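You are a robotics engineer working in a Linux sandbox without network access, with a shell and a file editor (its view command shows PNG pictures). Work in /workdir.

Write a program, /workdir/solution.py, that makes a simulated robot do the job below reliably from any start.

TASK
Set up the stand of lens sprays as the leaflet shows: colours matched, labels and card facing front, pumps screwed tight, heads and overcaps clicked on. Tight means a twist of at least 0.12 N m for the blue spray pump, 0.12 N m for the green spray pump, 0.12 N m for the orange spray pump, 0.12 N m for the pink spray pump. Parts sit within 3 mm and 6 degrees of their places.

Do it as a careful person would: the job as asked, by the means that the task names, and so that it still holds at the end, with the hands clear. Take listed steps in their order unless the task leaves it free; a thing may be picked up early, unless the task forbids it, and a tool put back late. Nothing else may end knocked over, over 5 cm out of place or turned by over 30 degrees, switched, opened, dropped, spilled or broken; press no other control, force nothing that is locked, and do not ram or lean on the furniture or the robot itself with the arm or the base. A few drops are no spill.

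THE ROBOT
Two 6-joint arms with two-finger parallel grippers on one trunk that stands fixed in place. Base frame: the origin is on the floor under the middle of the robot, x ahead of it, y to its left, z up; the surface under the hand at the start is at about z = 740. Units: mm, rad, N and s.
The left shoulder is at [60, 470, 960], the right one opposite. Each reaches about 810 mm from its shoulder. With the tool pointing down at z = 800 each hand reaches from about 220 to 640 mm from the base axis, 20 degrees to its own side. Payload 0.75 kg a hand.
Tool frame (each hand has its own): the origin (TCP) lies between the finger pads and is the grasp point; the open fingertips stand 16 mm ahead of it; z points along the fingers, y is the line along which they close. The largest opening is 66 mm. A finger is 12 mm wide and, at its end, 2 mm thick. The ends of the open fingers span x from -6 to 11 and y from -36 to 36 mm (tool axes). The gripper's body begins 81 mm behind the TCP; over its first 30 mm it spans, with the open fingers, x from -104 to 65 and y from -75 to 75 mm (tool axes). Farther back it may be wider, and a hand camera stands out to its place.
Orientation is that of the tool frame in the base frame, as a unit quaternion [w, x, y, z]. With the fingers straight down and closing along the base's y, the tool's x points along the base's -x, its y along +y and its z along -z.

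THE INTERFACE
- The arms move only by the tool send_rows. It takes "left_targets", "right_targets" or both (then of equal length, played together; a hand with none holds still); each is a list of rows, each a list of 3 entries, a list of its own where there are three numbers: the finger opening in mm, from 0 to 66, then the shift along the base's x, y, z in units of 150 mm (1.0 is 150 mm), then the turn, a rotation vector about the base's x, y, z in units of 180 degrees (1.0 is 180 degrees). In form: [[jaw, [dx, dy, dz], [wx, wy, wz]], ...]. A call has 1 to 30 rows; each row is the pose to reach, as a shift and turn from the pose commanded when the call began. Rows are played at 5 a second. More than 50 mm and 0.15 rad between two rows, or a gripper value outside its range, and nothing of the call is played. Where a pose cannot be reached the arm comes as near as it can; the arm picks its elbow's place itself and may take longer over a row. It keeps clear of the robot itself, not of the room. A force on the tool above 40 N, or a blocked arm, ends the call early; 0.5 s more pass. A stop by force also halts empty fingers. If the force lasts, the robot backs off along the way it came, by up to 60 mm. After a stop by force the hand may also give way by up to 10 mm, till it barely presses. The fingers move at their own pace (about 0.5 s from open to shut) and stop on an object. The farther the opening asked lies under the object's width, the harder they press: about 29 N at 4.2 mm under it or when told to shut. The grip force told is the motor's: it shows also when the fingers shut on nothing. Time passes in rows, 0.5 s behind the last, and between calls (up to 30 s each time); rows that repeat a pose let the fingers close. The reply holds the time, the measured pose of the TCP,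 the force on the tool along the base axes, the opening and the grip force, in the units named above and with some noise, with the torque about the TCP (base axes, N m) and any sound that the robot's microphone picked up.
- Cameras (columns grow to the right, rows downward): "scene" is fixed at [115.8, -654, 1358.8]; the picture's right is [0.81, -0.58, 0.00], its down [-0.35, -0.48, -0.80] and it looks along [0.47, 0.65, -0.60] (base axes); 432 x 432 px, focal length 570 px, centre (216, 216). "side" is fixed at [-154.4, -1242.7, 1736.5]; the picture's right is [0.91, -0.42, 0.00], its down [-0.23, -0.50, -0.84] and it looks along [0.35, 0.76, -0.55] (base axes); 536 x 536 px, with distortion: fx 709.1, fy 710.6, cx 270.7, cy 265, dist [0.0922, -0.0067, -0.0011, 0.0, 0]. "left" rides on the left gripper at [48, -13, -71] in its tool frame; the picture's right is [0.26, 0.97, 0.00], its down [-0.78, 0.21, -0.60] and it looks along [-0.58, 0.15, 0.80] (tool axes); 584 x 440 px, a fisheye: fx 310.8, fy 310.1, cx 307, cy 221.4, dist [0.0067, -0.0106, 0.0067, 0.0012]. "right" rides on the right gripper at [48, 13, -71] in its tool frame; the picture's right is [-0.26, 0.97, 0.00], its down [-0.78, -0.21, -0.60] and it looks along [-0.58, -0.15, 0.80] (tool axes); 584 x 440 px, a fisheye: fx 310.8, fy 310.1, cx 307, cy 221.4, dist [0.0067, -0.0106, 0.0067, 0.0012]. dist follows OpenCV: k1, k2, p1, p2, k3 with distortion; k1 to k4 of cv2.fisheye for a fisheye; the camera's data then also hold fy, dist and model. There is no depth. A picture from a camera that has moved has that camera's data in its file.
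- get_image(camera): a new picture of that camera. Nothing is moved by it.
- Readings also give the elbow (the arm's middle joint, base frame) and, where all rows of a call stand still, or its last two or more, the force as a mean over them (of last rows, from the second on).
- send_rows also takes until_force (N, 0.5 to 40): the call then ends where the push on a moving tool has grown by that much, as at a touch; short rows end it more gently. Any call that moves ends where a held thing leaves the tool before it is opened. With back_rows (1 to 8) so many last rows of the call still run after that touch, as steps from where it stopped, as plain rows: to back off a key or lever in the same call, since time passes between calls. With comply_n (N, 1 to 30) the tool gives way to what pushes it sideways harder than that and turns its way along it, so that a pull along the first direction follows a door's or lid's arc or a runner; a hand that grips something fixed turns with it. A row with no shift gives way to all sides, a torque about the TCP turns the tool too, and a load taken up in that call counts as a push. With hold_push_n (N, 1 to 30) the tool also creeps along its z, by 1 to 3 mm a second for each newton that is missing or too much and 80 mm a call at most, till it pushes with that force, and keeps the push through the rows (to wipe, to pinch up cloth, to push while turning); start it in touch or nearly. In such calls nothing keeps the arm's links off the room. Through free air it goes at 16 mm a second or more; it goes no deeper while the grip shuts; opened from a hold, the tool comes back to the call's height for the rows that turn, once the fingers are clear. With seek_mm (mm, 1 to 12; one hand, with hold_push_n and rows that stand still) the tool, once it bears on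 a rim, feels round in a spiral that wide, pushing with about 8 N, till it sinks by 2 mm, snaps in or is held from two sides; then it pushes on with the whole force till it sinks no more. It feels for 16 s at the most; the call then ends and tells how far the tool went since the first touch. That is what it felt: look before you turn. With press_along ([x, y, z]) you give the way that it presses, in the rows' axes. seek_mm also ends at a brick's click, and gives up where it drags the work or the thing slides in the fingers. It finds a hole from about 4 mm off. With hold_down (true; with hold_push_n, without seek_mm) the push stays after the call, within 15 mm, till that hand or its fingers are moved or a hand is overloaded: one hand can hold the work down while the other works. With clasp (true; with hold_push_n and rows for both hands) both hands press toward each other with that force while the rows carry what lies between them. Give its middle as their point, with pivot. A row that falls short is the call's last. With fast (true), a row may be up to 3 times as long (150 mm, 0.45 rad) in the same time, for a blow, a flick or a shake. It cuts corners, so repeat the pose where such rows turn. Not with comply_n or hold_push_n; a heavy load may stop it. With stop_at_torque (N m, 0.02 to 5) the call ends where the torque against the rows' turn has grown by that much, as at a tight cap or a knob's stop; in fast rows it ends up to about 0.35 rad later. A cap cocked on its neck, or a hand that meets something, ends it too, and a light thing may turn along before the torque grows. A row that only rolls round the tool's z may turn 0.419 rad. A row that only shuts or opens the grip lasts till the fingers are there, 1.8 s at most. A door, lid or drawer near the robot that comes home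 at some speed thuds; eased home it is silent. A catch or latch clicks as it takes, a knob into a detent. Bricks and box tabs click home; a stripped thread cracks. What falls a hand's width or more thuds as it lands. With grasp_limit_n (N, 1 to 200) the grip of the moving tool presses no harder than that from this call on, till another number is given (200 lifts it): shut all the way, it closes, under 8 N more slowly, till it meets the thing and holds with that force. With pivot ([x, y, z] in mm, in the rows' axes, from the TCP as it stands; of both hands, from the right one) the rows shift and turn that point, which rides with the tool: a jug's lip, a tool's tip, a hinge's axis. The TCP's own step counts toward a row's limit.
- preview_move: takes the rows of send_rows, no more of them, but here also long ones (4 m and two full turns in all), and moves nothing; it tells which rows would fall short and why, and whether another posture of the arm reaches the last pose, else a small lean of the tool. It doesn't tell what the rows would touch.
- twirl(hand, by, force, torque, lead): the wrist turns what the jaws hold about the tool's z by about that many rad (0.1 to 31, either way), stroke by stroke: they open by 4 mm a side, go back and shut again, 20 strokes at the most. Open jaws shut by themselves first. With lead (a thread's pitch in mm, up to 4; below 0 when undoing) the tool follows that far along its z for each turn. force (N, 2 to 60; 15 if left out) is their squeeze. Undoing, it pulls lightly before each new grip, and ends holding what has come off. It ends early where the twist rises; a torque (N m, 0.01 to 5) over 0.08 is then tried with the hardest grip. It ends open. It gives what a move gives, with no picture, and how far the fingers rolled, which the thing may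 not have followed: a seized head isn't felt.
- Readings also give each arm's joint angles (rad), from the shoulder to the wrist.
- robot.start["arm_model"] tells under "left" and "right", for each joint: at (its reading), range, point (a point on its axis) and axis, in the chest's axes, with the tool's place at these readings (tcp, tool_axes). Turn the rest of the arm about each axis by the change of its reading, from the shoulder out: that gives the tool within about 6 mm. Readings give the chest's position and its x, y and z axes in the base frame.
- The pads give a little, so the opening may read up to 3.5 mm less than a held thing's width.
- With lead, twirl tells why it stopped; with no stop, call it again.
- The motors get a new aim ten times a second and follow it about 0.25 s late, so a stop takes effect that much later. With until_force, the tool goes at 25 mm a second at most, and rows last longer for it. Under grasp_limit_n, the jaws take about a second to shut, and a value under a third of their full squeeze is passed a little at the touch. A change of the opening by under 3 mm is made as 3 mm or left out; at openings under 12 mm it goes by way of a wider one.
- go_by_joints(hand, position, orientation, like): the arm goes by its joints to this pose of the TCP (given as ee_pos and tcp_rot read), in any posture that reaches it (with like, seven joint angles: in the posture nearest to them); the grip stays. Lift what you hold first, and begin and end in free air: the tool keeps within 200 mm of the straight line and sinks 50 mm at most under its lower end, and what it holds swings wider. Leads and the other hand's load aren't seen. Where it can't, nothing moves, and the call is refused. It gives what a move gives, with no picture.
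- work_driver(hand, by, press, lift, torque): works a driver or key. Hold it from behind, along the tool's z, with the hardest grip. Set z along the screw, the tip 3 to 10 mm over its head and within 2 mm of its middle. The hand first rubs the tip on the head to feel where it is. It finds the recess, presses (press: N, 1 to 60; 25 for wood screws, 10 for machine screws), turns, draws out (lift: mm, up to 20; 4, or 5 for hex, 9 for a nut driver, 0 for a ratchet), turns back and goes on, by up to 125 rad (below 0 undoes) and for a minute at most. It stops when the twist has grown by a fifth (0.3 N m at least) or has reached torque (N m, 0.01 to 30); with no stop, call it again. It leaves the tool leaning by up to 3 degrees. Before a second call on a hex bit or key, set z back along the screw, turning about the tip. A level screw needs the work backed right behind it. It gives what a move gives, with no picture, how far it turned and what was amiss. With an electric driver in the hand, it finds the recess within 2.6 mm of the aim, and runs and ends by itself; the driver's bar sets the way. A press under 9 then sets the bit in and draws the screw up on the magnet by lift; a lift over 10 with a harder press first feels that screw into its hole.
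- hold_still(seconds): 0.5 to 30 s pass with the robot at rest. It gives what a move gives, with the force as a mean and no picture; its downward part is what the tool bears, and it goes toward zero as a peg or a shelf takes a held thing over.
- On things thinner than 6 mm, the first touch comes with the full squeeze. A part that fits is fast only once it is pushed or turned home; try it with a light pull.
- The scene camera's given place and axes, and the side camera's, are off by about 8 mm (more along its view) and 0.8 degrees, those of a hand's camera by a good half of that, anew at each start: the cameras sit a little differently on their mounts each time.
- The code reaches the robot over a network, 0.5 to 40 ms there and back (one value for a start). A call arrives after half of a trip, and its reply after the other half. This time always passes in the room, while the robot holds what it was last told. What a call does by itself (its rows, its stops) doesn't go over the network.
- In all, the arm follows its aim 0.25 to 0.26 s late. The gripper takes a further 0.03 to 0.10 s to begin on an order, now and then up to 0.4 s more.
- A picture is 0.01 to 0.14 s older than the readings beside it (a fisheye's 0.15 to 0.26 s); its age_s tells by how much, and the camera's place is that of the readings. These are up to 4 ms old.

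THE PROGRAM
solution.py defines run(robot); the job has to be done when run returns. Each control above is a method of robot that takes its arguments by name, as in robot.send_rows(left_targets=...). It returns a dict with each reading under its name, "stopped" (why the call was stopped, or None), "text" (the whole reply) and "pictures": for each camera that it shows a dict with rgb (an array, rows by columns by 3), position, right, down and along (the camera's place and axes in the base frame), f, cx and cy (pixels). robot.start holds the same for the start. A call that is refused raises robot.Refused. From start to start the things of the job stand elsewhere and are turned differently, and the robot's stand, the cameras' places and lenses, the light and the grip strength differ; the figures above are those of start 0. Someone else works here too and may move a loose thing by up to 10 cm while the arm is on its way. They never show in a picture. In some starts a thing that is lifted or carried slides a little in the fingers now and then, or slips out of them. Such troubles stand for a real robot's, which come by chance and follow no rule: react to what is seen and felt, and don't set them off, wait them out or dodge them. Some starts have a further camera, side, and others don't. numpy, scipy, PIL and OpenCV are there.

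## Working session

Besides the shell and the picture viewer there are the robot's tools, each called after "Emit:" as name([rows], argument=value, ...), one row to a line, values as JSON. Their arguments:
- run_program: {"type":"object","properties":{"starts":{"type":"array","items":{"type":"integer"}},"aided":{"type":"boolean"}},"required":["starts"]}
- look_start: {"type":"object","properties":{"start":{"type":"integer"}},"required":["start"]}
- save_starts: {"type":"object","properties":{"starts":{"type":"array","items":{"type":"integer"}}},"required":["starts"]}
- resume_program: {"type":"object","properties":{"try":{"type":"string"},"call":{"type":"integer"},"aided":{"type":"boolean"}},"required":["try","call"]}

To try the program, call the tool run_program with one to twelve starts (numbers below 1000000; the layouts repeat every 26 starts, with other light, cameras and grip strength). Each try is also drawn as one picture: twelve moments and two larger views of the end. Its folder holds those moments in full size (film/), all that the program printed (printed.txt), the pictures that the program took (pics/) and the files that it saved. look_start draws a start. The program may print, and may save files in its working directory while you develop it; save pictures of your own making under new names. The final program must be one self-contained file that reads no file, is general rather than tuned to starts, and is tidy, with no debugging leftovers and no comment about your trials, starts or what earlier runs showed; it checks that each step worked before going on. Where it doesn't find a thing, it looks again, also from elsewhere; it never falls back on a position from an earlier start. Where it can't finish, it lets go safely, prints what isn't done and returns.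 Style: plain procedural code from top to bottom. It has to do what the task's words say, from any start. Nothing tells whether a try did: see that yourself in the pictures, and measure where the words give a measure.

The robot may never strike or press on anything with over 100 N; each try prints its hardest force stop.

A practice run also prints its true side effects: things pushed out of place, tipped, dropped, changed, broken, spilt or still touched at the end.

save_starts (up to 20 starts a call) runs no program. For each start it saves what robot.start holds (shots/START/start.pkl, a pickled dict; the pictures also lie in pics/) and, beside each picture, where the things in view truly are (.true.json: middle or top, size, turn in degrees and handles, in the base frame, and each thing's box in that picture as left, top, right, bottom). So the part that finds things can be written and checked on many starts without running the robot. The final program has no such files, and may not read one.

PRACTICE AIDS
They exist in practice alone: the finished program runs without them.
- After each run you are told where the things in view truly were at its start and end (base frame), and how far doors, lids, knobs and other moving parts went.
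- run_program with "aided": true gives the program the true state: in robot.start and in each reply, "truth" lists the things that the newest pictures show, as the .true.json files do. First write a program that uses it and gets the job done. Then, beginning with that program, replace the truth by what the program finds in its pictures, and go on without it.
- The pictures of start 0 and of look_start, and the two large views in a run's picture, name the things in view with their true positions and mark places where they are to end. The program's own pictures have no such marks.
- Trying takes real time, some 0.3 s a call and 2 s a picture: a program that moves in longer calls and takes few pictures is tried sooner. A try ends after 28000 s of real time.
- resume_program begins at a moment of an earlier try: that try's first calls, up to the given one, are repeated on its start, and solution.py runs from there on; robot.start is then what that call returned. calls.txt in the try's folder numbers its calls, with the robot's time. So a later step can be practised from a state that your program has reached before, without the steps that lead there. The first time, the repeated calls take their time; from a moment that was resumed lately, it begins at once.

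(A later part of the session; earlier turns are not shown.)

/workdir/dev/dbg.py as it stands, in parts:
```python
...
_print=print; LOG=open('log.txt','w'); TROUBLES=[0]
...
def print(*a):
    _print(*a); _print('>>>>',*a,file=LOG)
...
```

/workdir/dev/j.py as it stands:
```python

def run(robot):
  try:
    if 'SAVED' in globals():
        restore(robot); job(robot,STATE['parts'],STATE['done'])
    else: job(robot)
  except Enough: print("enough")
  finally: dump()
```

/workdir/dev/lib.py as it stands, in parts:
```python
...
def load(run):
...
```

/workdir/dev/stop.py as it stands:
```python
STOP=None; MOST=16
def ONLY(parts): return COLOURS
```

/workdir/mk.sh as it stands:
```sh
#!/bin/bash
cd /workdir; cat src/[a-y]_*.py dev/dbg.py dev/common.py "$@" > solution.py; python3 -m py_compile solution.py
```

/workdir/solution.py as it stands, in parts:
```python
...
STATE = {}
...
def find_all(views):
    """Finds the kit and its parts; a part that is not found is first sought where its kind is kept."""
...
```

Emit:
run_program(starts=[104,106,108,109,112,113,116,119,122,123,125,127], aided=true)

```text
start 104: the program crashed; ended at 57 s after 48 calls; force stops 0; side effects: none; picture: runs/027_start104/film.png
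truly, at the start (base frame, mm): blue atomiser bottle middle [335.0, 100.0, 786.0], turned 75.0 degrees; green atomiser bottle middle [710.0, 152.0, 757.0], turned -60.0 degrees; orange atomiser bottle middle [447.0, 158.0, 786.0], turned -91.0 degrees; pink atomiser bottle middle [473.0, 212.0, 786.0], turned -32.0 degrees; header card middle [640.0, 180.0, 835.0], turned -90.0 degrees; blue spray pump middle [638.0, -115.0, 795.0], turned -90.0 degrees; blue spray head middle [493.0, -235.0, 756.0], turned -90.0 degrees; blue overcap middle [416.0, -180.0, 760.0], turned -122.0 degrees; green spray pump middle [638.0, -235.0, 795.0], turned -90.0 degrees; green spray head middle [553.0, -235.0, 756.0], turned -90.0 degrees; green overcap middle [373.0, -170.0, 762.0], turned -90.0 degrees; orange spray pump middle [638.0, -55.0, 795.0], turned -90.0 degrees; orange spray head middle [504.0, -177.0, 756.0], turned -59.0 degrees; orange overcap middle [433.0, -235.0, 762.0], turned -90.0 degrees; pink spray pump middle [638.0, -175.0, 795.0], turned -90.0 degrees; pink spray head middle [553.0, -170.0, 756.0], turned -90.0 degrees
truly, at the end (base frame, mm): blue atomiser bottle middle [335.0, 100.0, 786.0], turned 75.0 degrees; green atomiser bottle middle [710.0, 152.0, 757.0], turned -60.0 degrees; orange atomiser bottle middle [447.0, 158.0, 786.0], turned -91.0 degrees; pink atomiser bottle middle [473.0, 212.0, 786.0], turned -32.0 degrees; header card middle [640.0, 180.0, 835.0], turned -90.0 degrees; blue spray pump middle [638.0, -115.0, 795.0], turned -90.0 degrees; blue spray head middle [493.0, -235.0, 756.0], turned -90.0 degrees; blue overcap middle [416.0, -180.0, 760.0], turned -122.0 degrees; green spray pump middle [638.0, -235.0, 795.0],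 turned -90.0 degrees; green spray head middle [553.0, -235.0, 756.0], turned -90.0 degrees; green overcap middle [373.0, -170.0, 762.0], turned -90.0 degrees; orange spray pump middle [638.0, -55.0, 795.0], turned -90.0 degrees; orange spray head middle [504.0, -177.0, 756.0], turned -59.0 degrees; orange overcap middle [433.0, -235.0, 762.0], turned -90.0 degrees; pink spray pump middle [638.0, -175.0, 795.0], turned -90.0 degrees; pink spray head middle [553.0, -170.0, 756.0], turned -90.0 degrees
Traceback (most recent call last):
  File "solution.py", line 2439, in run
    else: job(robot)
          ~~~^^^^^^^
  File "solution.py", line 2351, in job
    parts = find_all(survey())
  File "solution.py", line 1472, in find_all
    thing["sure"] = orient(thing, views) is None and len(seen) > 2
                    ~~~~~~^^^^^^^^^^^^^^
  File "solution.py", line 1259, in orient
    for mark in MARKS[thing["kind"]]:
                ~~~~~^^^^^^^^^^^^^^^
KeyError: 'bottle'

start 106: the program crashed; ended at 58 s after 48 calls; force stops 0; side effects: none; picture: runs/027_start106/film.png
truly, at the start (base frame, mm): blue atomiser bottle middle [365.0, 283.0, 786.0], turned 0.0 degrees; green atomiser bottle middle [292.0, 37.0, 786.0], turned -28.0 degrees; orange atomiser bottle middle [311.0, 121.0, 786.0], turned 6.0 degrees; pink atomiser bottle middle [482.0, 304.0, 786.0], turned 22.0 degrees; header card middle [590.0, 180.0, 835.0], turned -90.0 degrees; blue spray pump middle [588.0, -115.0, 795.0], turned -90.0 degrees; blue spray head middle [443.0, -235.0, 756.0], turned -90.0 degrees; blue overcap middle [383.0, -170.0, 762.0], turned -90.0 degrees; green spray pump middle [588.0, -235.0, 795.0], turned -90.0 degrees; green spray head middle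 [503.0, -235.0, 756.0], turned -90.0 degrees; green overcap middle [337.0, -186.0, 760.0], turned 117.0 degrees; orange spray pump middle [588.0, -55.0, 795.0], turned -90.0 degrees; orange spray head middle [458.0, -179.0, 756.0], turned 2.0 degrees; orange overcap middle [383.0, -235.0, 762.0], turned -90.0 degrees; pink spray pump middle [588.0, -175.0, 795.0], turned -90.0 degrees; pink spray head middle [503.0, -170.0, 756.0], turned -90.0 degrees
truly, at the end (base frame, mm): blue atomiser bottle middle [365.0, 283.0, 786.0], turned 0.0 degrees; green atomiser bottle middle [292.0, 37.0, 786.0], turned -28.0 degrees; orange atomiser bottle middle [311.0, 121.0, 786.0], turned 6.0 degrees; pink atomiser bottle middle [482.0, 304.0, 786.0], turned 22.0 degrees; header card middle [590.0, 180.0, 835.0], turned -90.0 degrees; blue spray pump middle [588.0, -115.0, 795.0], turned -90.0 degrees; blue spray head middle [443.0, -235.0, 756.0], turned -90.0 degrees; blue overcap middle [383.0, -170.0, 762.0], turned -90.0 degrees; green spray pump middle [588.0, -235.0, 795.0], turned -90.0 degrees; green spray head middle [503.0, -235.0, 756.0], turned -90.0 degrees; green overcap middle [337.0, -186.0, 760.0], turned 117.0 degrees; orange spray pump middle [588.0, -55.0, 795.0], turned -90.0 degrees; orange spray head middle [458.0, -179.0, 756.0], turned 2.0 degrees; orange overcap middle [383.0, -235.0, 762.0], turned -90.0 degrees; pink spray pump middle [588.0, -175.0, 795.0], turned -90.0 degrees; pink spray head middle [503.0, -170.0, 756.0], turned -90.0 degrees
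Traceback (most recent call last):
  File "solution.py", line 2439, in run
    else: job(robot)
          ~~~^^^^^^^
  File "solution.py", line 2351, in job
    parts = find_all(survey())
  File "solution.py", line 1472, in find_all
    thing["sure"] = orient(thing, views) is None and len(seen) > 2
                    ~~~~~~^^^^^^^^^^^^^^
  File "solution.py", line 1259, in orient
    for mark in MARKS[thing["kind"]]:
                ~~~~~^^^^^^^^^^^^^^^
KeyError: 'bottle'

start 108: the program crashed; ended at 58 s after 48 calls; force stops 0; side effects: none; picture: runs/027_start108/film.png
truly, at the start (base frame, mm): blue atomiser bottle middle [288.0, 264.0, 786.0], turned -132.0 degrees; green atomiser bottle middle [310.0, 110.0, 786.0], turned -25.0 degrees; orange atomiser bottle middle [363.0, 18.0, 786.0], turned 39.0 degrees; pink atomiser bottle middle [377.0, 82.0, 786.0], turned 62.0 degrees; header card middle [590.0, 230.0, 835.0], turned -90.0 degrees; blue spray pump middle [588.0, -65.0, 795.0], turned -90.0 degrees; blue spray head middle [443.0, -185.0, 756.0], turned -90.0 degrees; blue overcap middle [383.0, -120.0, 762.0], turned -90.0 degrees; green spray pump middle [588.0, -185.0, 795.0], turned -90.0 degrees; green spray head middle [503.0, -185.0, 756.0], turned -90.0 degrees; green overcap middle [323.0, -120.0, 762.0], turned -90.0 degrees; orange spray pump middle [588.0, -5.0, 795.0], turned -90.0 degrees; orange spray head middle [443.0, -120.0, 756.0], turned -90.0 degrees; orange overcap middle [380.0, -202.0, 760.0], turned -152.0 degrees; pink spray pump middle [588.0, -125.0, 795.0], turned -90.0 degrees; pink spray head middle [503.0, -120.0, 756.0], turned -90.0 degrees
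truly, at the end (base frame, mm): blue atomiser bottle middle [288.0, 264.0, 786.0], turned -132.0 degrees; green atomiser bottle middle [310.0, 110.0, 786.0], turned -25.0 degrees; orange atomiser bottle middle [363.0, 18.0, 786.0], turned 39.0 degrees; pink atomiser bottle middle [377.0, 82.0, 786.0], turned 62.0 degrees; header card middle [590.0, 230.0, 835.0], turned -90.0 degrees; blue spray pump middle [588.0, -65.0, 795.0], turned -90.0 degrees; blue spray head middle [443.0, -185.0, 756.0], turned -90.0 degrees; blue overcap middle [383.0, -120.0, 762.0], turned -90.0 degrees; green spray pump middle [588.0, -185.0, 795.0], turned -90.0 degrees; green spray head middle [503.0, -185.0, 756.0], turned -90.0 degrees; green overcap middle [323.0, -120.0, 762.0], turned -90.0 degrees; orange spray pump middle [588.0, -5.0, 795.0], turned -90.0 degrees; orange spray head middle [443.0, -120.0, 756.0], turned -90.0 degrees; orange overcap middle [380.0, -202.0, 760.0], turned -152.0 degrees; pink spray pump middle [588.0, -125.0, 795.0], turned -90.0 degrees; pink spray head middle [503.0, -120.0, 756.0], turned -90.0 degrees
Traceback (most recent call last):
  File "solution.py", line 2439, in run
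    else: job(robot)
          ~~~^^^^^^^
  File "solution.py", line 2351, in job
    parts = find_all(survey())
  File "solution.py", line 1472, in find_all
    thing["sure"] = orient(thing, views) is None and len(seen) > 2
                    ~~~~~~^^^^^^^^^^^^^^
  File "solution.py", line 1259, in orient
    for mark in MARKS[thing["kind"]]:
                ~~~~~^^^^^^^^^^^^^^^
KeyError: 'bottle'

start 109: the program crashed; ended at 56 s after 48 calls; force stops 0; side effects: none; picture: runs/027_start109/film.png
truly, at the start (base frame, mm): blue atomiser bottle middle [418.0, 253.0, 786.0], turned -27.0 degrees; green atomiser bottle middle [342.0, 254.0, 786.0], turned -2.0 degrees; orange atomiser bottle middle [281.0, 231.0, 786.0], turned 18.0 degrees; pink atomiser bottle middle [325.0, 67.0, 786.0], turned 112.0 degrees; header card middle [590.0, 130.0, 835.0], turned -90.0 degrees; blue spray pump middle [588.0, -165.0, 795.0], turned -90.0 degrees; blue spray head middle [443.0, -285.0, 756.0], turned -90.0 degrees; blue overcap middle [383.0, -220.0, 762.0], turned -90.0 degrees; green spray pump middle [588.0, -285.0, 795.0], turned -90.0 degrees; green spray head middle [503.0, -285.0, 756.0], turned -90.0 degrees; green overcap middle [304.0, -214.0, 760.0], turned 75.0 degrees; orange spray pump middle [588.0, -105.0, 795.0], turned -90.0 degrees; orange spray head middle [443.0, -220.0, 756.0], turned -90.0 degrees; orange overcap middle [383.0, -285.0, 762.0], turned -90.0 degrees; pink spray pump middle [588.0, -225.0, 795.0], turned -90.0 degrees; pink spray head middle [503.0, -220.0, 756.0], turned -90.0 degrees
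truly, at the end (base frame, mm): blue atomiser bottle middle [418.0, 253.0, 786.0], turned -27.0 degrees; green atomiser bottle middle [342.0, 254.0, 786.0], turned -2.0 degrees; orange atomiser bottle middle [281.0, 231.0, 786.0], turned 18.0 degrees; pink atomiser bottle middle [325.0, 67.0, 786.0], turned 112.0 degrees; header card middle [590.0, 130.0, 835.0], turned -90.0 degrees; blue spray pump middle [588.0, -165.0, 795.0], turned -90.0 degrees; blue spray head middle [443.0, -285.0, 756.0], turned -90.0 degrees; blue overcap middle [383.0, -220.0, 762.0], turned -90.0 degrees; green spray pump middle [588.0, -285.0, 795.0], turned -90.0 degrees; green spray head middle [503.0, -285.0, 756.0], turned -90.0 degrees; green overcap middle [304.0, -214.0, 760.0], turned 75.0 degrees; orange spray pump middle [588.0, -105.0, 795.0], turned -90.0 degrees; orange spray head middle [443.0, -220.0, 756.0], turned -90.0 degrees; orange overcap middle [383.0, -285.0, 762.0], turned -90.0 degrees; pink spray pump middle [588.0, -225.0, 795.0], turned -90.0 degrees; pink spray head middle [503.0, -220.0, 756.0], turned -90.0 degrees
Traceback (most recent call last):
  File "solution.py", line 2439, in run
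    else: job(robot)
          ~~~^^^^^^^
  File "solution.py", line 2351, in job
    parts = find_all(survey())
  File "solution.py", line 1472, in find_all
    thing["sure"] = orient(thing, views) is None and len(seen) > 2
                    ~~~~~~^^^^^^^^^^^^^^
  File "solution.py", line 1259, in orient
    for mark in MARKS[thing["kind"]]:
                ~~~~~^^^^^^^^^^^^^^^
KeyError: 'bottle'

start 112: the program crashed; ended at 57 s after 48 calls; force stops 0; side effects: none; picture: runs/027_start112/film.png
truly, at the start (base frame, mm): blue atomiser bottle middle [501.0, 273.0, 786.0], turned -47.0 degrees; green atomiser bottle middle [342.0, 10.0, 786.0], turned 56.0 degrees; orange atomiser bottle middle [313.0, -102.0, 786.0], turned -5.0 degrees; pink atomiser bottle middle [372.0, 205.0, 786.0], turned -30.0 degrees; header card middle [590.0, 180.0, 835.0], turned -90.0 degrees; blue spray pump middle [588.0, -115.0, 795.0], turned -90.0 degrees; blue spray head middle [443.0, -235.0, 756.0], turned -90.0 degrees; blue overcap middle [396.0, -166.0, 760.0], turned -163.0 degrees; green spray pump middle [588.0, -235.0, 795.0], turned -90.0 degrees; green spray head middle [503.0, -235.0, 756.0], turned -90.0 degrees; green overcap middle [329.0, -180.0, 760.0], turned 147.0 degrees; orange spray pump middle [588.0, -55.0, 795.0], turned -90.0 degrees; orange spray head middle [443.0, -170.0, 756.0], turned -90.0 degrees; orange overcap middle [383.0, -235.0, 762.0], turned -90.0 degrees; pink spray pump middle [588.0, -175.0, 795.0], turned -90.0 degrees; pink spray head middle [503.0, -170.0, 756.0], turned -90.0 degrees
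truly, at the end (base frame, mm): blue atomiser bottle middle [501.0, 273.0, 786.0], turned -47.0 degrees; green atomiser bottle middle [342.0, 10.0, 786.0], turned 56.0 degrees; orange atomiser bottle middle [313.0, -102.0, 786.0], turned -5.0 degrees; pink atomiser bottle middle [372.0, 205.0, 786.0], turned -30.0 degrees; header card middle [590.0, 180.0, 835.0], turned -90.0 degrees; blue spray pump middle [588.0, -115.0, 795.0], turned -90.0 degrees; blue spray head middle [443.0, -235.0, 756.0], turned -90.0 degrees; blue overcap middle [396.0, -166.0, 760.0], turned -163.0 degrees; green spray pump middle [588.0, -235.0, 795.0], turned -90.0 degrees; green spray head middle [503.0, -235.0, 756.0], turned -90.0 degrees; green overcap middle [329.0, -180.0, 760.0], turned 147.0 degrees; orange spray pump middle [588.0, -55.0, 795.0], turned -90.0 degrees; orange spray head middle [443.0, -170.0, 756.0], turned -90.0 degrees; orange overcap middle [383.0, -235.0, 762.0], turned -90.0 degrees; pink spray pump middle [588.0, -175.0, 795.0], turned -90.0 degrees; pink spray head middle [503.0, -170.0, 756.0], turned -90.0 degrees
Traceback (most recent call last):
  File "solution.py", line 2439, in run
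    else: job(robot)
          ~~~^^^^^^^
  File "solution.py", line 2351, in job
    parts = find_all(survey())
  File "solution.py", line 1472, in find_all
    thing["sure"] = orient(thing, views) is None and len(seen) > 2
                    ~~~~~~^^^^^^^^^^^^^^
  File "solution.py", line 1259, in orient
    for mark in MARKS[thing["kind"]]:
                ~~~~~^^^^^^^^^^^^^^^
KeyError: 'bottle'

start 113: the program crashed; ended at 57 s after 48 calls; force stops 0; side effects: none; picture: runs/027_start113/film.png
truly, at the start (base frame, mm): blue atomiser bottle middle [306.0, 208.0, 786.0], turned 49.0 degrees; green atomiser bottle middle [391.0, 139.0, 786.0], turned -100.0 degrees; orange atomiser bottle middle [371.0, 7.0, 786.0], turned -70.0 degrees; pink atomiser bottle middle [316.0, 298.0, 786.0], turned 157.0 degrees; header card middle [590.0, 180.0, 835.0], turned -90.0 degrees; blue spray pump middle [588.0, -115.0, 795.0], turned -90.0 degrees; blue spray head middle [429.0, -244.0, 756.0], turned 168.0 degrees; blue overcap middle [383.0, -170.0, 762.0], turned -90.0 degrees; green spray pump middle [588.0, -235.0, 795.0], turned -90.0 degrees; green spray head middle [503.0, -235.0, 756.0], turned -90.0 degrees; green overcap middle [323.0, -189.0, 760.0], turned 2.0 degrees; orange spray pump middle [588.0, -55.0, 795.0], turned -90.0 degrees; orange spray head middle [443.0, -170.0, 756.0], turned -90.0 degrees; orange overcap middle [366.0, -246.0, 760.0], turned -120.0 degrees; pink spray pump middle [588.0, -175.0, 795.0], turned -90.0 degrees; pink spray head middle [503.0, -170.0, 756.0], turned -90.0 degrees
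truly, at the end (base frame, mm): blue atomiser bottle middle [306.0, 208.0, 786.0], turned 49.0 degrees; green atomiser bottle middle [391.0, 139.0, 786.0], turned -100.0 degrees; orange atomiser bottle middle [371.0, 7.0, 786.0], turned -70.0 degrees; pink atomiser bottle middle [316.0, 298.0, 786.0], turned 157.0 degrees; header card middle [590.0, 180.0, 835.0], turned -90.0 degrees; blue spray pump middle [588.0, -115.0, 795.0], turned -90.0 degrees; blue spray head middle [429.0, -244.0, 756.0], turned 168.0 degrees; blue overcap middle [383.0, -170.0, 762.0], turned -90.0 degrees; green spray pump middle [588.0, -235.0, 795.0], turned -90.0 degrees; green spray head middle [503.0, -235.0, 756.0], turned -90.0 degrees; green overcap middle [323.0, -189.0, 760.0], turned 2.0 degrees; orange spray pump middle [588.0, -55.0, 795.0], turned -90.0 degrees; orange spray head middle [443.0, -170.0, 756.0], turned -90.0 degrees; orange overcap middle [366.0, -246.0, 760.0], turned -120.0 degrees; pink spray pump middle [588.0, -175.0, 795.0], turned -90.0 degrees; pink spray head middle [503.0, -170.0, 756.0], turned -90.0 degrees
Traceback (most recent call last):
  File "solution.py", line 2439, in run
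    else: job(robot)
          ~~~^^^^^^^
  File "solution.py", line 2351, in job
    parts = find_all(survey())
  File "solution.py", line 1472, in find_all
    thing["sure"] = orient(thing, views) is None and len(seen) > 2
                    ~~~~~~^^^^^^^^^^^^^^
  File "solution.py", line 1259, in orient
    for mark in MARKS[thing["kind"]]:
                ~~~~~^^^^^^^^^^^^^^^
KeyError: 'bottle'

start 116: the program crashed; ended at 57 s after 48 calls; force stops 0; side effects: none; picture: runs/027_start116/film.png
truly, at the start (base frame, mm): blue atomiser bottle middle [372.0, -72.0, 786.0], turned 179.0 degrees; green atomiser bottle middle [581.0, 177.0, 786.0], turned 175.0 degrees; orange atomiser bottle middle [397.0, -151.0, 786.0], turned 174.0 degrees; pink atomiser bottle middle [357.0, 36.0, 786.0], turned 4.0 degrees; header card middle [640.0, 80.0, 835.0], turned -90.0 degrees; blue spray pump middle [638.0, -215.0, 795.0], turned -90.0 degrees; blue spray head middle [493.0, -335.0, 756.0], turned -90.0 degrees; blue overcap middle [433.0, -270.0, 762.0], turned -90.0 degrees; green spray pump middle [638.0, -335.0, 795.0], turned -90.0 degrees; green spray head middle [553.0, -335.0, 756.0], turned -90.0 degrees; green overcap middle [373.0, -270.0, 762.0], turned -90.0 degrees; orange spray pump middle [638.0, -155.0, 795.0], turned -90.0 degrees; orange spray head middle [487.0, -256.0, 756.0], turned -102.0 degrees; orange overcap middle [433.0, -335.0, 762.0], turned -90.0 degrees; pink spray pump middle [638.0, -275.0, 795.0], turned -90.0 degrees; pink spray head middle [553.0, -270.0, 756.0], turned -90.0 degrees
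truly, at the end (base frame, mm): blue atomiser bottle middle [372.0, -72.0, 786.0], turned 179.0 degrees; green atomiser bottle middle [581.0, 177.0, 786.0], turned 175.0 degrees; orange atomiser bottle middle [397.0, -151.0, 786.0], turned 174.0 degrees; pink atomiser bottle middle [357.0, 36.0, 786.0], turned 4.0 degrees; header card middle [640.0, 80.0, 835.0], turned -90.0 degrees; blue spray pump middle [638.0, -215.0, 795.0], turned -90.0 degrees; blue spray head middle [493.0, -335.0, 756.0], turned -90.0 degrees; blue overcap middle [433.0, -270.0, 762.0], turned -90.0 degrees; green spray pump middle [638.0, -335.0, 795.0], turned -90.0 degrees; green spray head middle [553.0, -335.0, 756.0], turned -90.0 degrees; green overcap middle [373.0, -270.0, 762.0], turned -90.0 degrees; orange spray pump middle [638.0, -155.0, 795.0], turned -90.0 degrees; orange spray head middle [487.0, -256.0, 756.0], turned -102.0 degrees; orange overcap middle [433.0, -335.0, 762.0], turned -90.0 degrees; pink spray pump middle [638.0, -275.0, 795.0], turned -90.0 degrees; pink spray head middle [553.0, -270.0, 756.0], turned -90.0 degrees
Traceback (most recent call last):
  File "solution.py", line 2439, in run
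    else: job(robot)
          ~~~^^^^^^^
  File "solution.py", line 2351, in job
    parts = find_all(survey())
  File "solution.py", line 1472, in find_all
    thing["sure"] = orient(thing, views) is None and len(seen) > 2
                    ~~~~~~^^^^^^^^^^^^^^
  File "solution.py", line 1259, in orient
    for mark in MARKS[thing["kind"]]:
                ~~~~~^^^^^^^^^^^^^^^
KeyError: 'bottle'

start 119: the program crashed; ended at 57 s after 48 calls; force stops 0; side effects: none; picture: runs/027_start119/film.png
truly, at the start (base frame, mm): blue atomiser bottle middle [468.0, 144.0, 786.0], turned -173.0 degrees; green atomiser bottle middle [489.0, -92.0, 786.0], turned -110.0 degrees; orange atomiser bottle middle [387.0, -52.0, 786.0], turned -94.0 degrees; pink atomiser bottle middle [481.0, -20.0, 786.0], turned 65.0 degrees; header card middle [690.0, 80.0, 835.0], turned -90.0 degrees; blue spray pump middle [688.0, -215.0, 795.0], turned -90.0 degrees; blue spray head middle [542.0, -353.0, 756.0], turned 20.0 degrees; blue overcap middle [469.0, -270.0, 760.0], turned -161.0 degrees; green spray pump middle [688.0, -335.0, 795.0], turned -90.0 degrees; green spray head middle [587.0, -347.0, 756.0], turned 170.0 degrees; green overcap middle [407.0, -271.0, 760.0], turned -55.0 degrees; orange spray pump middle [688.0, -155.0, 795.0], turned -90.0 degrees; orange spray head middle [543.0, -270.0, 756.0], turned -90.0 degrees; orange overcap middle [483.0, -335.0, 762.0], turned -90.0 degrees; pink spray pump middle [688.0, -275.0, 795.0], turned -90.0 degrees; pink spray head middle [584.0, -263.0, 756.0], turned -4.0 degrees
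truly, at the end (base frame, mm): blue atomiser bottle middle [468.0, 144.0, 786.0], turned -173.0 degrees; green atomiser bottle middle [489.0, -92.0, 786.0], turned -110.0 degrees; orange atomiser bottle middle [387.0, -52.0, 786.0], turned -94.0 degrees; pink atomiser bottle middle [481.0, -20.0, 786.0], turned 65.0 degrees; header card middle [690.0, 80.0, 835.0], turned -90.0 degrees; blue spray pump middle [688.0, -215.0, 795.0], turned -90.0 degrees; blue spray head middle [542.0, -353.0, 756.0], turned 20.0 degrees; blue overcap middle [469.0, -270.0, 760.0], turned -161.0 degrees; green spray pump middle [688.0, -335.0, 795.0], turned -90.0 degrees; green spray head middle [587.0, -347.0, 756.0], turned 170.0 degrees; green overcap middle [407.0, -271.0, 760.0], turned -55.0 degrees; orange spray pump middle [688.0, -155.0, 795.0], turned -90.0 degrees; orange spray head middle [543.0, -270.0, 756.0], turned -90.0 degrees; orange overcap middle [483.0, -335.0, 762.0], turned -90.0 degrees; pink spray pump middle [688.0, -275.0, 795.0], turned -90.0 degrees; pink spray head middle [584.0, -263.0, 756.0], turned -4.0 degrees
Traceback (most recent call last):
  File "solution.py", line 2439, in run
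    else: job(robot)
          ~~~^^^^^^^
  File "solution.py", line 2351, in job
    parts = find_all(survey())
  File "solution.py", line 1472, in find_all
    thing["sure"] = orient(thing, views) is None and len(seen) > 2
                    ~~~~~~^^^^^^^^^^^^^^
  File "solution.py", line 1259, in orient
    for mark in MARKS[thing["kind"]]:
                ~~~~~^^^^^^^^^^^^^^^
KeyError: 'bottle'

start 122: the program crashed; ended at 58 s after 48 calls; force stops 0; side effects: none; picture: runs/027_start122/film.png
truly, at the start (base frame, mm): blue atomiser bottle middle [434.0, -45.0, 786.0], turned 15.0 degrees; green atomiser bottle middle [719.0, 165.0, 757.0], turned 8.0 degrees; orange atomiser bottle middle [426.0, -129.0, 786.0], turned -88.0 degrees; pink atomiser bottle middle [355.0, 136.0, 786.0], turned -148.0 degrees; header card middle [640.0, 130.0, 835.0], turned -90.0 degrees; blue spray pump middle [638.0, -165.0, 795.0], turned -90.0 degrees; blue spray head middle [493.0, -285.0, 756.0], turned -90.0 degrees; blue overcap middle [444.0, -216.0, 760.0], turned 139.0 degrees; green spray pump middle [638.0, -285.0, 795.0], turned -90.0 degrees; green spray head middle [553.0, -285.0, 756.0], turned -90.0 degrees; green overcap middle [373.0, -220.0, 762.0], turned -90.0 degrees; orange spray pump middle [638.0, -105.0, 795.0], turned -90.0 degrees; orange spray head middle [493.0, -220.0, 756.0], turned -90.0 degrees; orange overcap middle [433.0, -285.0, 762.0], turned -90.0 degrees; pink spray pump middle [638.0, -225.0, 795.0], turned -90.0 degrees; pink spray head middle [573.0, -219.0, 756.0], turned -126.0 degrees
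truly, at the end (base frame, mm): blue atomiser bottle middle [434.0, -45.0, 786.0], turned 15.0 degrees; green atomiser bottle middle [719.0, 165.0, 757.0], turned 8.0 degrees; orange atomiser bottle middle [426.0, -129.0, 786.0], turned -88.0 degrees; pink atomiser bottle middle [355.0, 136.0, 786.0], turned -148.0 degrees; header card middle [640.0, 130.0, 835.0], turned -90.0 degrees; blue spray pump middle [638.0, -165.0, 795.0], turned -90.0 degrees; blue spray head middle [493.0, -285.0, 756.0], turned -90.0 degrees; blue overcap middle [444.0, -216.0, 760.0], turned 139.0 degrees; green spray pump middle [638.0, -285.0, 795.0], turned -90.0 degrees; green spray head middle [553.0, -285.0, 756.0], turned -90.0 degrees; green overcap middle [373.0, -220.0, 762.0], turned -90.0 degrees; orange spray pump middle [638.0, -105.0, 795.0], turned -90.0 degrees; orange spray head middle [493.0, -220.0, 756.0], turned -90.0 degrees; orange overcap middle [433.0, -285.0, 762.0], turned -90.0 degrees; pink spray pump middle [638.0, -225.0, 795.0], turned -90.0 degrees; pink spray head middle [573.0, -219.0, 756.0], turned -126.0 degrees
Traceback (most recent call last):
  File "solution.py", line 2439, in run
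    else: job(robot)
          ~~~^^^^^^^
  File "solution.py", line 2351, in job
    parts = find_all(survey())
  File "solution.py", line 1472, in find_all
    thing["sure"] = orient(thing, views) is None and len(seen) > 2
                    ~~~~~~^^^^^^^^^^^^^^
  File "solution.py", line 1259, in orient
    for mark in MARKS[thing["kind"]]:
                ~~~~~^^^^^^^^^^^^^^^
KeyError: 'bottle'

start 123: the program crashed; ended at 56 s after 48 calls; force stops 0; side effects: none; picture: runs/027_start123/film.png
truly, at the start (base frame, mm): blue atomiser bottle middle [475.0, 158.0, 786.0], turned -158.0 degrees; green atomiser bottle middle [539.0, 194.0, 786.0], turned -101.0 degrees; orange atomiser bottle middle [400.0, 45.0, 786.0], turned -60.0 degrees; pink atomiser bottle middle [436.0, -44.0, 786.0], turned -57.0 degrees; header card middle [690.0, 130.0, 835.0], turned -90.0 degrees; blue spray pump middle [688.0, -165.0, 795.0], turned -90.0 degrees; blue spray head middle [543.0, -285.0, 756.0], turned -90.0 degrees; blue overcap middle [483.0, -220.0, 762.0], turned -90.0 degrees; green spray pump middle [688.0, -285.0, 795.0], turned -90.0 degrees; green spray head middle [603.0, -285.0, 756.0], turned -90.0 degrees; green overcap middle [423.0, -220.0, 762.0], turned -90.0 degrees; orange spray pump middle [688.0, -105.0, 795.0], turned -90.0 degrees; orange spray head middle [543.0, -220.0, 756.0], turned -90.0 degrees; orange overcap middle [483.0, -285.0, 762.0], turned -90.0 degrees; pink spray pump middle [688.0, -225.0, 795.0], turned -90.0 degrees; pink spray head middle [586.0, -216.0, 756.0], turned 56.0 degrees
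truly, at the end (base frame, mm): blue atomiser bottle middle [475.0, 158.0, 786.0], turned -158.0 degrees; green atomiser bottle middle [539.0, 194.0, 786.0], turned -101.0 degrees; orange atomiser bottle middle [400.0, 45.0, 786.0], turned -60.0 degrees; pink atomiser bottle middle [436.0, -44.0, 786.0], turned -57.0 degrees; header card middle [690.0, 130.0, 835.0], turned -90.0 degrees; blue spray pump middle [688.0, -165.0, 795.0], turned -90.0 degrees; blue spray head middle [543.0, -285.0, 756.0], turned -90.0 degrees; blue overcap middle [483.0, -220.0, 762.0], turned -90.0 degrees; green spray pump middle [688.0, -285.0, 795.0], turned -90.0 degrees; green spray head middle [603.0, -285.0, 756.0], turned -90.0 degrees; green overcap middle [423.0, -220.0, 762.0], turned -90.0 degrees; orange spray pump middle [688.0, -105.0, 795.0], turned -90.0 degrees; orange spray head middle [543.0, -220.0, 756.0], turned -90.0 degrees; orange overcap middle [483.0, -285.0, 762.0], turned -90.0 degrees; pink spray pump middle [688.0, -225.0, 795.0], turned -90.0 degrees; pink spray head middle [586.0, -216.0, 756.0], turned 56.0 degrees
Traceback (most recent call last):
  File "solution.py", line 2439, in run
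    else: job(robot)
          ~~~^^^^^^^
  File "solution.py", line 2351, in job
    parts = find_all(survey())
  File "solution.py", line 1472, in find_all
    thing["sure"] = orient(thing, views) is None and len(seen) > 2
                    ~~~~~~^^^^^^^^^^^^^^
  File "solution.py", line 1259, in orient
    for mark in MARKS[thing["kind"]]:
                ~~~~~^^^^^^^^^^^^^^^
KeyError: 'bottle'

start 125: the program crashed; ended at 57 s after 48 calls; force stops 0; side effects: none; picture: runs/027_start125/film.png
truly, at the start (base frame, mm): blue atomiser bottle middle [537.0, 211.0, 786.0], turned 56.0 degrees; green atomiser bottle middle [668.0, 86.0, 777.0], turned 44.0 degrees; orange atomiser bottle middle [373.0, -81.0, 786.0], turned -49.0 degrees; pink atomiser bottle middle [334.0, 78.0, 786.0], turned -135.0 degrees; header card middle [590.0, 80.0, 835.0], turned -90.0 degrees; blue spray pump middle [588.0, -215.0, 795.0], turned -90.0 degrees; blue spray head middle [443.0, -335.0, 756.0], turned -90.0 degrees; blue overcap middle [383.0, -270.0, 762.0], turned -90.0 degrees; green spray pump middle [588.0, -335.0, 795.0], turned -90.0 degrees; green spray head middle [503.0, -335.0, 756.0], turned -90.0 degrees; green overcap middle [323.0, -270.0, 762.0], turned -90.0 degrees; orange spray pump middle [588.0, -155.0, 795.0], turned -90.0 degrees; orange spray head middle [454.0, -267.0, 756.0], turned -121.0 degrees; orange overcap middle [383.0, -335.0, 762.0], turned -90.0 degrees; pink spray pump middle [588.0, -275.0, 795.0], turned -90.0 degrees; pink spray head middle [503.0, -270.0, 756.0], turned -90.0 degrees
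truly, at the end (base frame, mm): blue atomiser bottle middle [537.0, 211.0, 786.0], turned 56.0 degrees; green atomiser bottle middle [668.0, 86.0, 777.0], turned 44.0 degrees; orange atomiser bottle middle [373.0, -81.0, 786.0], turned -49.0 degrees; pink atomiser bottle middle [334.0, 78.0, 786.0], turned -135.0 degrees; header card middle [590.0, 80.0, 835.0], turned -90.0 degrees; blue spray pump middle [588.0, -215.0, 795.0], turned -90.0 degrees; blue spray head middle [443.0, -335.0, 756.0], turned -90.0 degrees; blue overcap middle [383.0, -270.0, 762.0], turned -90.0 degrees; green spray pump middle [588.0, -335.0, 795.0], turned -90.0 degrees; green spray head middle [503.0, -335.0, 756.0], turned -90.0 degrees; green overcap middle [323.0, -270.0, 762.0], turned -90.0 degrees; orange spray pump middle [588.0, -155.0, 795.0], turned -90.0 degrees; orange spray head middle [454.0, -267.0, 756.0], turned -121.0 degrees; orange overcap middle [383.0, -335.0, 762.0], turned -90.0 degrees; pink spray pump middle [588.0, -275.0, 795.0], turned -90.0 degrees; pink spray head middle [503.0, -270.0, 756.0], turned -90.0 degrees
Traceback (most recent call last):
  File "solution.py", line 2439, in run
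    else: job(robot)
          ~~~^^^^^^^
  File "solution.py", line 2351, in job
    parts = find_all(survey())
  File "solution.py", line 1472, in find_all
    thing["sure"] = orient(thing, views) is None and len(seen) > 2
                    ~~~~~~^^^^^^^^^^^^^^
  File "solution.py", line 1259, in orient
    for mark in MARKS[thing["kind"]]:
                ~~~~~^^^^^^^^^^^^^^^
KeyError: 'bottle'

start 127: the program crashed; ended at 56 s after 48 calls; force stops 0; side effects: none; picture: runs/027_start127/film.png
truly, at the start (base frame, mm): blue atomiser bottle middle [432.0, 218.0, 786.0], turned 65.0 degrees; green atomiser bottle middle [313.0, -24.0, 786.0], turned 120.0 degrees; orange atomiser bottle middle [280.0, -91.0, 786.0], turned -60.0 degrees; pink atomiser bottle middle [670.0, 170.0, 777.0], turned 49.0 degrees; header card middle [590.0, 130.0, 835.0], turned -90.0 degrees; blue spray pump middle [588.0, -165.0, 795.0], turned -90.0 degrees; blue spray head middle [443.0, -285.0, 756.0], turned -90.0 degrees; blue overcap middle [383.0, -220.0, 762.0], turned -90.0 degrees; green spray pump middle [588.0, -285.0, 795.0], turned -90.0 degrees; green spray head middle [494.0, -300.0, 756.0], turned 124.0 degrees; green overcap middle [341.0, -224.0, 760.0], turned -6.0 degrees; orange spray pump middle [588.0, -105.0, 795.0], turned -90.0 degrees; orange spray head middle [443.0, -220.0, 756.0], turned -90.0 degrees; orange overcap middle [400.0, -304.0, 760.0], turned -26.0 degrees; pink spray pump middle [588.0, -225.0, 795.0], turned -90.0 degrees; pink spray head middle [503.0, -220.0, 756.0], turned -90.0 degrees
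truly, at the end (base frame, mm): blue atomiser bottle middle [432.0, 218.0, 786.0], turned 65.0 degrees; green atomiser bottle middle [313.0, -24.0, 786.0], turned 120.0 degrees; orange atomiser bottle middle [280.0, -91.0, 786.0], turned -60.0 degrees; pink atomiser bottle middle [670.0, 170.0, 777.0], turned 49.0 degrees; header card middle [590.0, 130.0, 835.0], turned -90.0 degrees; blue spray pump middle [588.0, -165.0, 795.0], turned -90.0 degrees; blue spray head middle [443.0, -285.0, 756.0], turned -90.0 degrees; blue overcap middle [383.0, -220.0, 762.0], turned -90.0 degrees; green spray pump middle [588.0, -285.0, 795.0], turned -90.0 degrees; green spray head middle [494.0, -300.0, 756.0], turned 124.0 degrees; green overcap middle [341.0, -224.0, 760.0], turned -6.0 degrees; orange spray pump middle [588.0, -105.0, 795.0], turned -90.0 degrees; orange spray head middle [443.0, -220.0, 756.0], turned -90.0 degrees; orange overcap middle [400.0, -304.0, 760.0], turned -26.0 degrees; pink spray pump middle [588.0, -225.0, 795.0], turned -90.0 degrees; pink spray head middle [503.0, -220.0, 756.0], turned -90.0 degrees
Traceback (most recent call last):
  File "solution.py", line 2439, in run
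    else: job(robot)
          ~~~^^^^^^^
  File "solution.py", line 2351, in job
    parts = find_all(survey())
  File "solution.py", line 1472, in find_all
    thing["sure"] = orient(thing, views) is None and len(seen) > 2
                    ~~~~~~^^^^^^^^^^^^^^
  File "solution.py", line 1259, in orient
    for mark in MARKS[thing["kind"]]:
                ~~~~~^^^^^^^^^^^^^^^
KeyError: 'bottle'
```

```bash
cd /workdir; sed -i 's/\bMARKS\b/_MARKS/g' dev/dbg.py; cat > dev/dups.py <<'EOF'
import ast,collections
t=ast.parse(open('/workdir/solution.py').read()); c=collections.Counter()
for n in t.body:
    if isinstance(n,(ast.FunctionDef,ast.ClassDef)): c[n.name]+=1
    elif isinstance(n,ast.Assign):
        for x in n.targets:
            for y in ast.walk(x):
                if isinstance(y,ast.Name): c[y.id]+=1
print('dups',[k for k,v in c.items() if v>1])
EOF
echo 'python3 dev/dups.py' >> mk.sh; ./mk.sh dev/stop.py dev/j.py; rm -rf runs/027_*; cat > /tmp/sm.py <<'EOF'
import os; os.chdir('/tmp')
exec(open('/workdir/dev/lib.py').read())
V,tr=load('026_start91'); S=dict(STATE)
exec(open('/workdir/solution.py').read()); STATE.update(S)
p=find_all(V[:22]); _print({k:v['sure'] for k,v in p.items()})
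EOF
python3 /tmp/sm.py
```

```text
dups ['call', 'look']
{('bottle', 'blue'): False, ('bottle', 'green'): False, ('bottle', 'orange'): True, ('bottle', 'pink'): True, ('pump', 'blue'): True, ('pump', 'green'): True, ('pump', 'orange'): True, ('pump', 'pink'): True, ('cap', 'blue'): True, ('cap', 'green'): True, ('cap', 'orange'): True, ('cap', 'pink'): True, ('head', 'blue'): True, ('head', 'green'): True, ('head', 'orange'): True, ('head', 'pink'): True}
```

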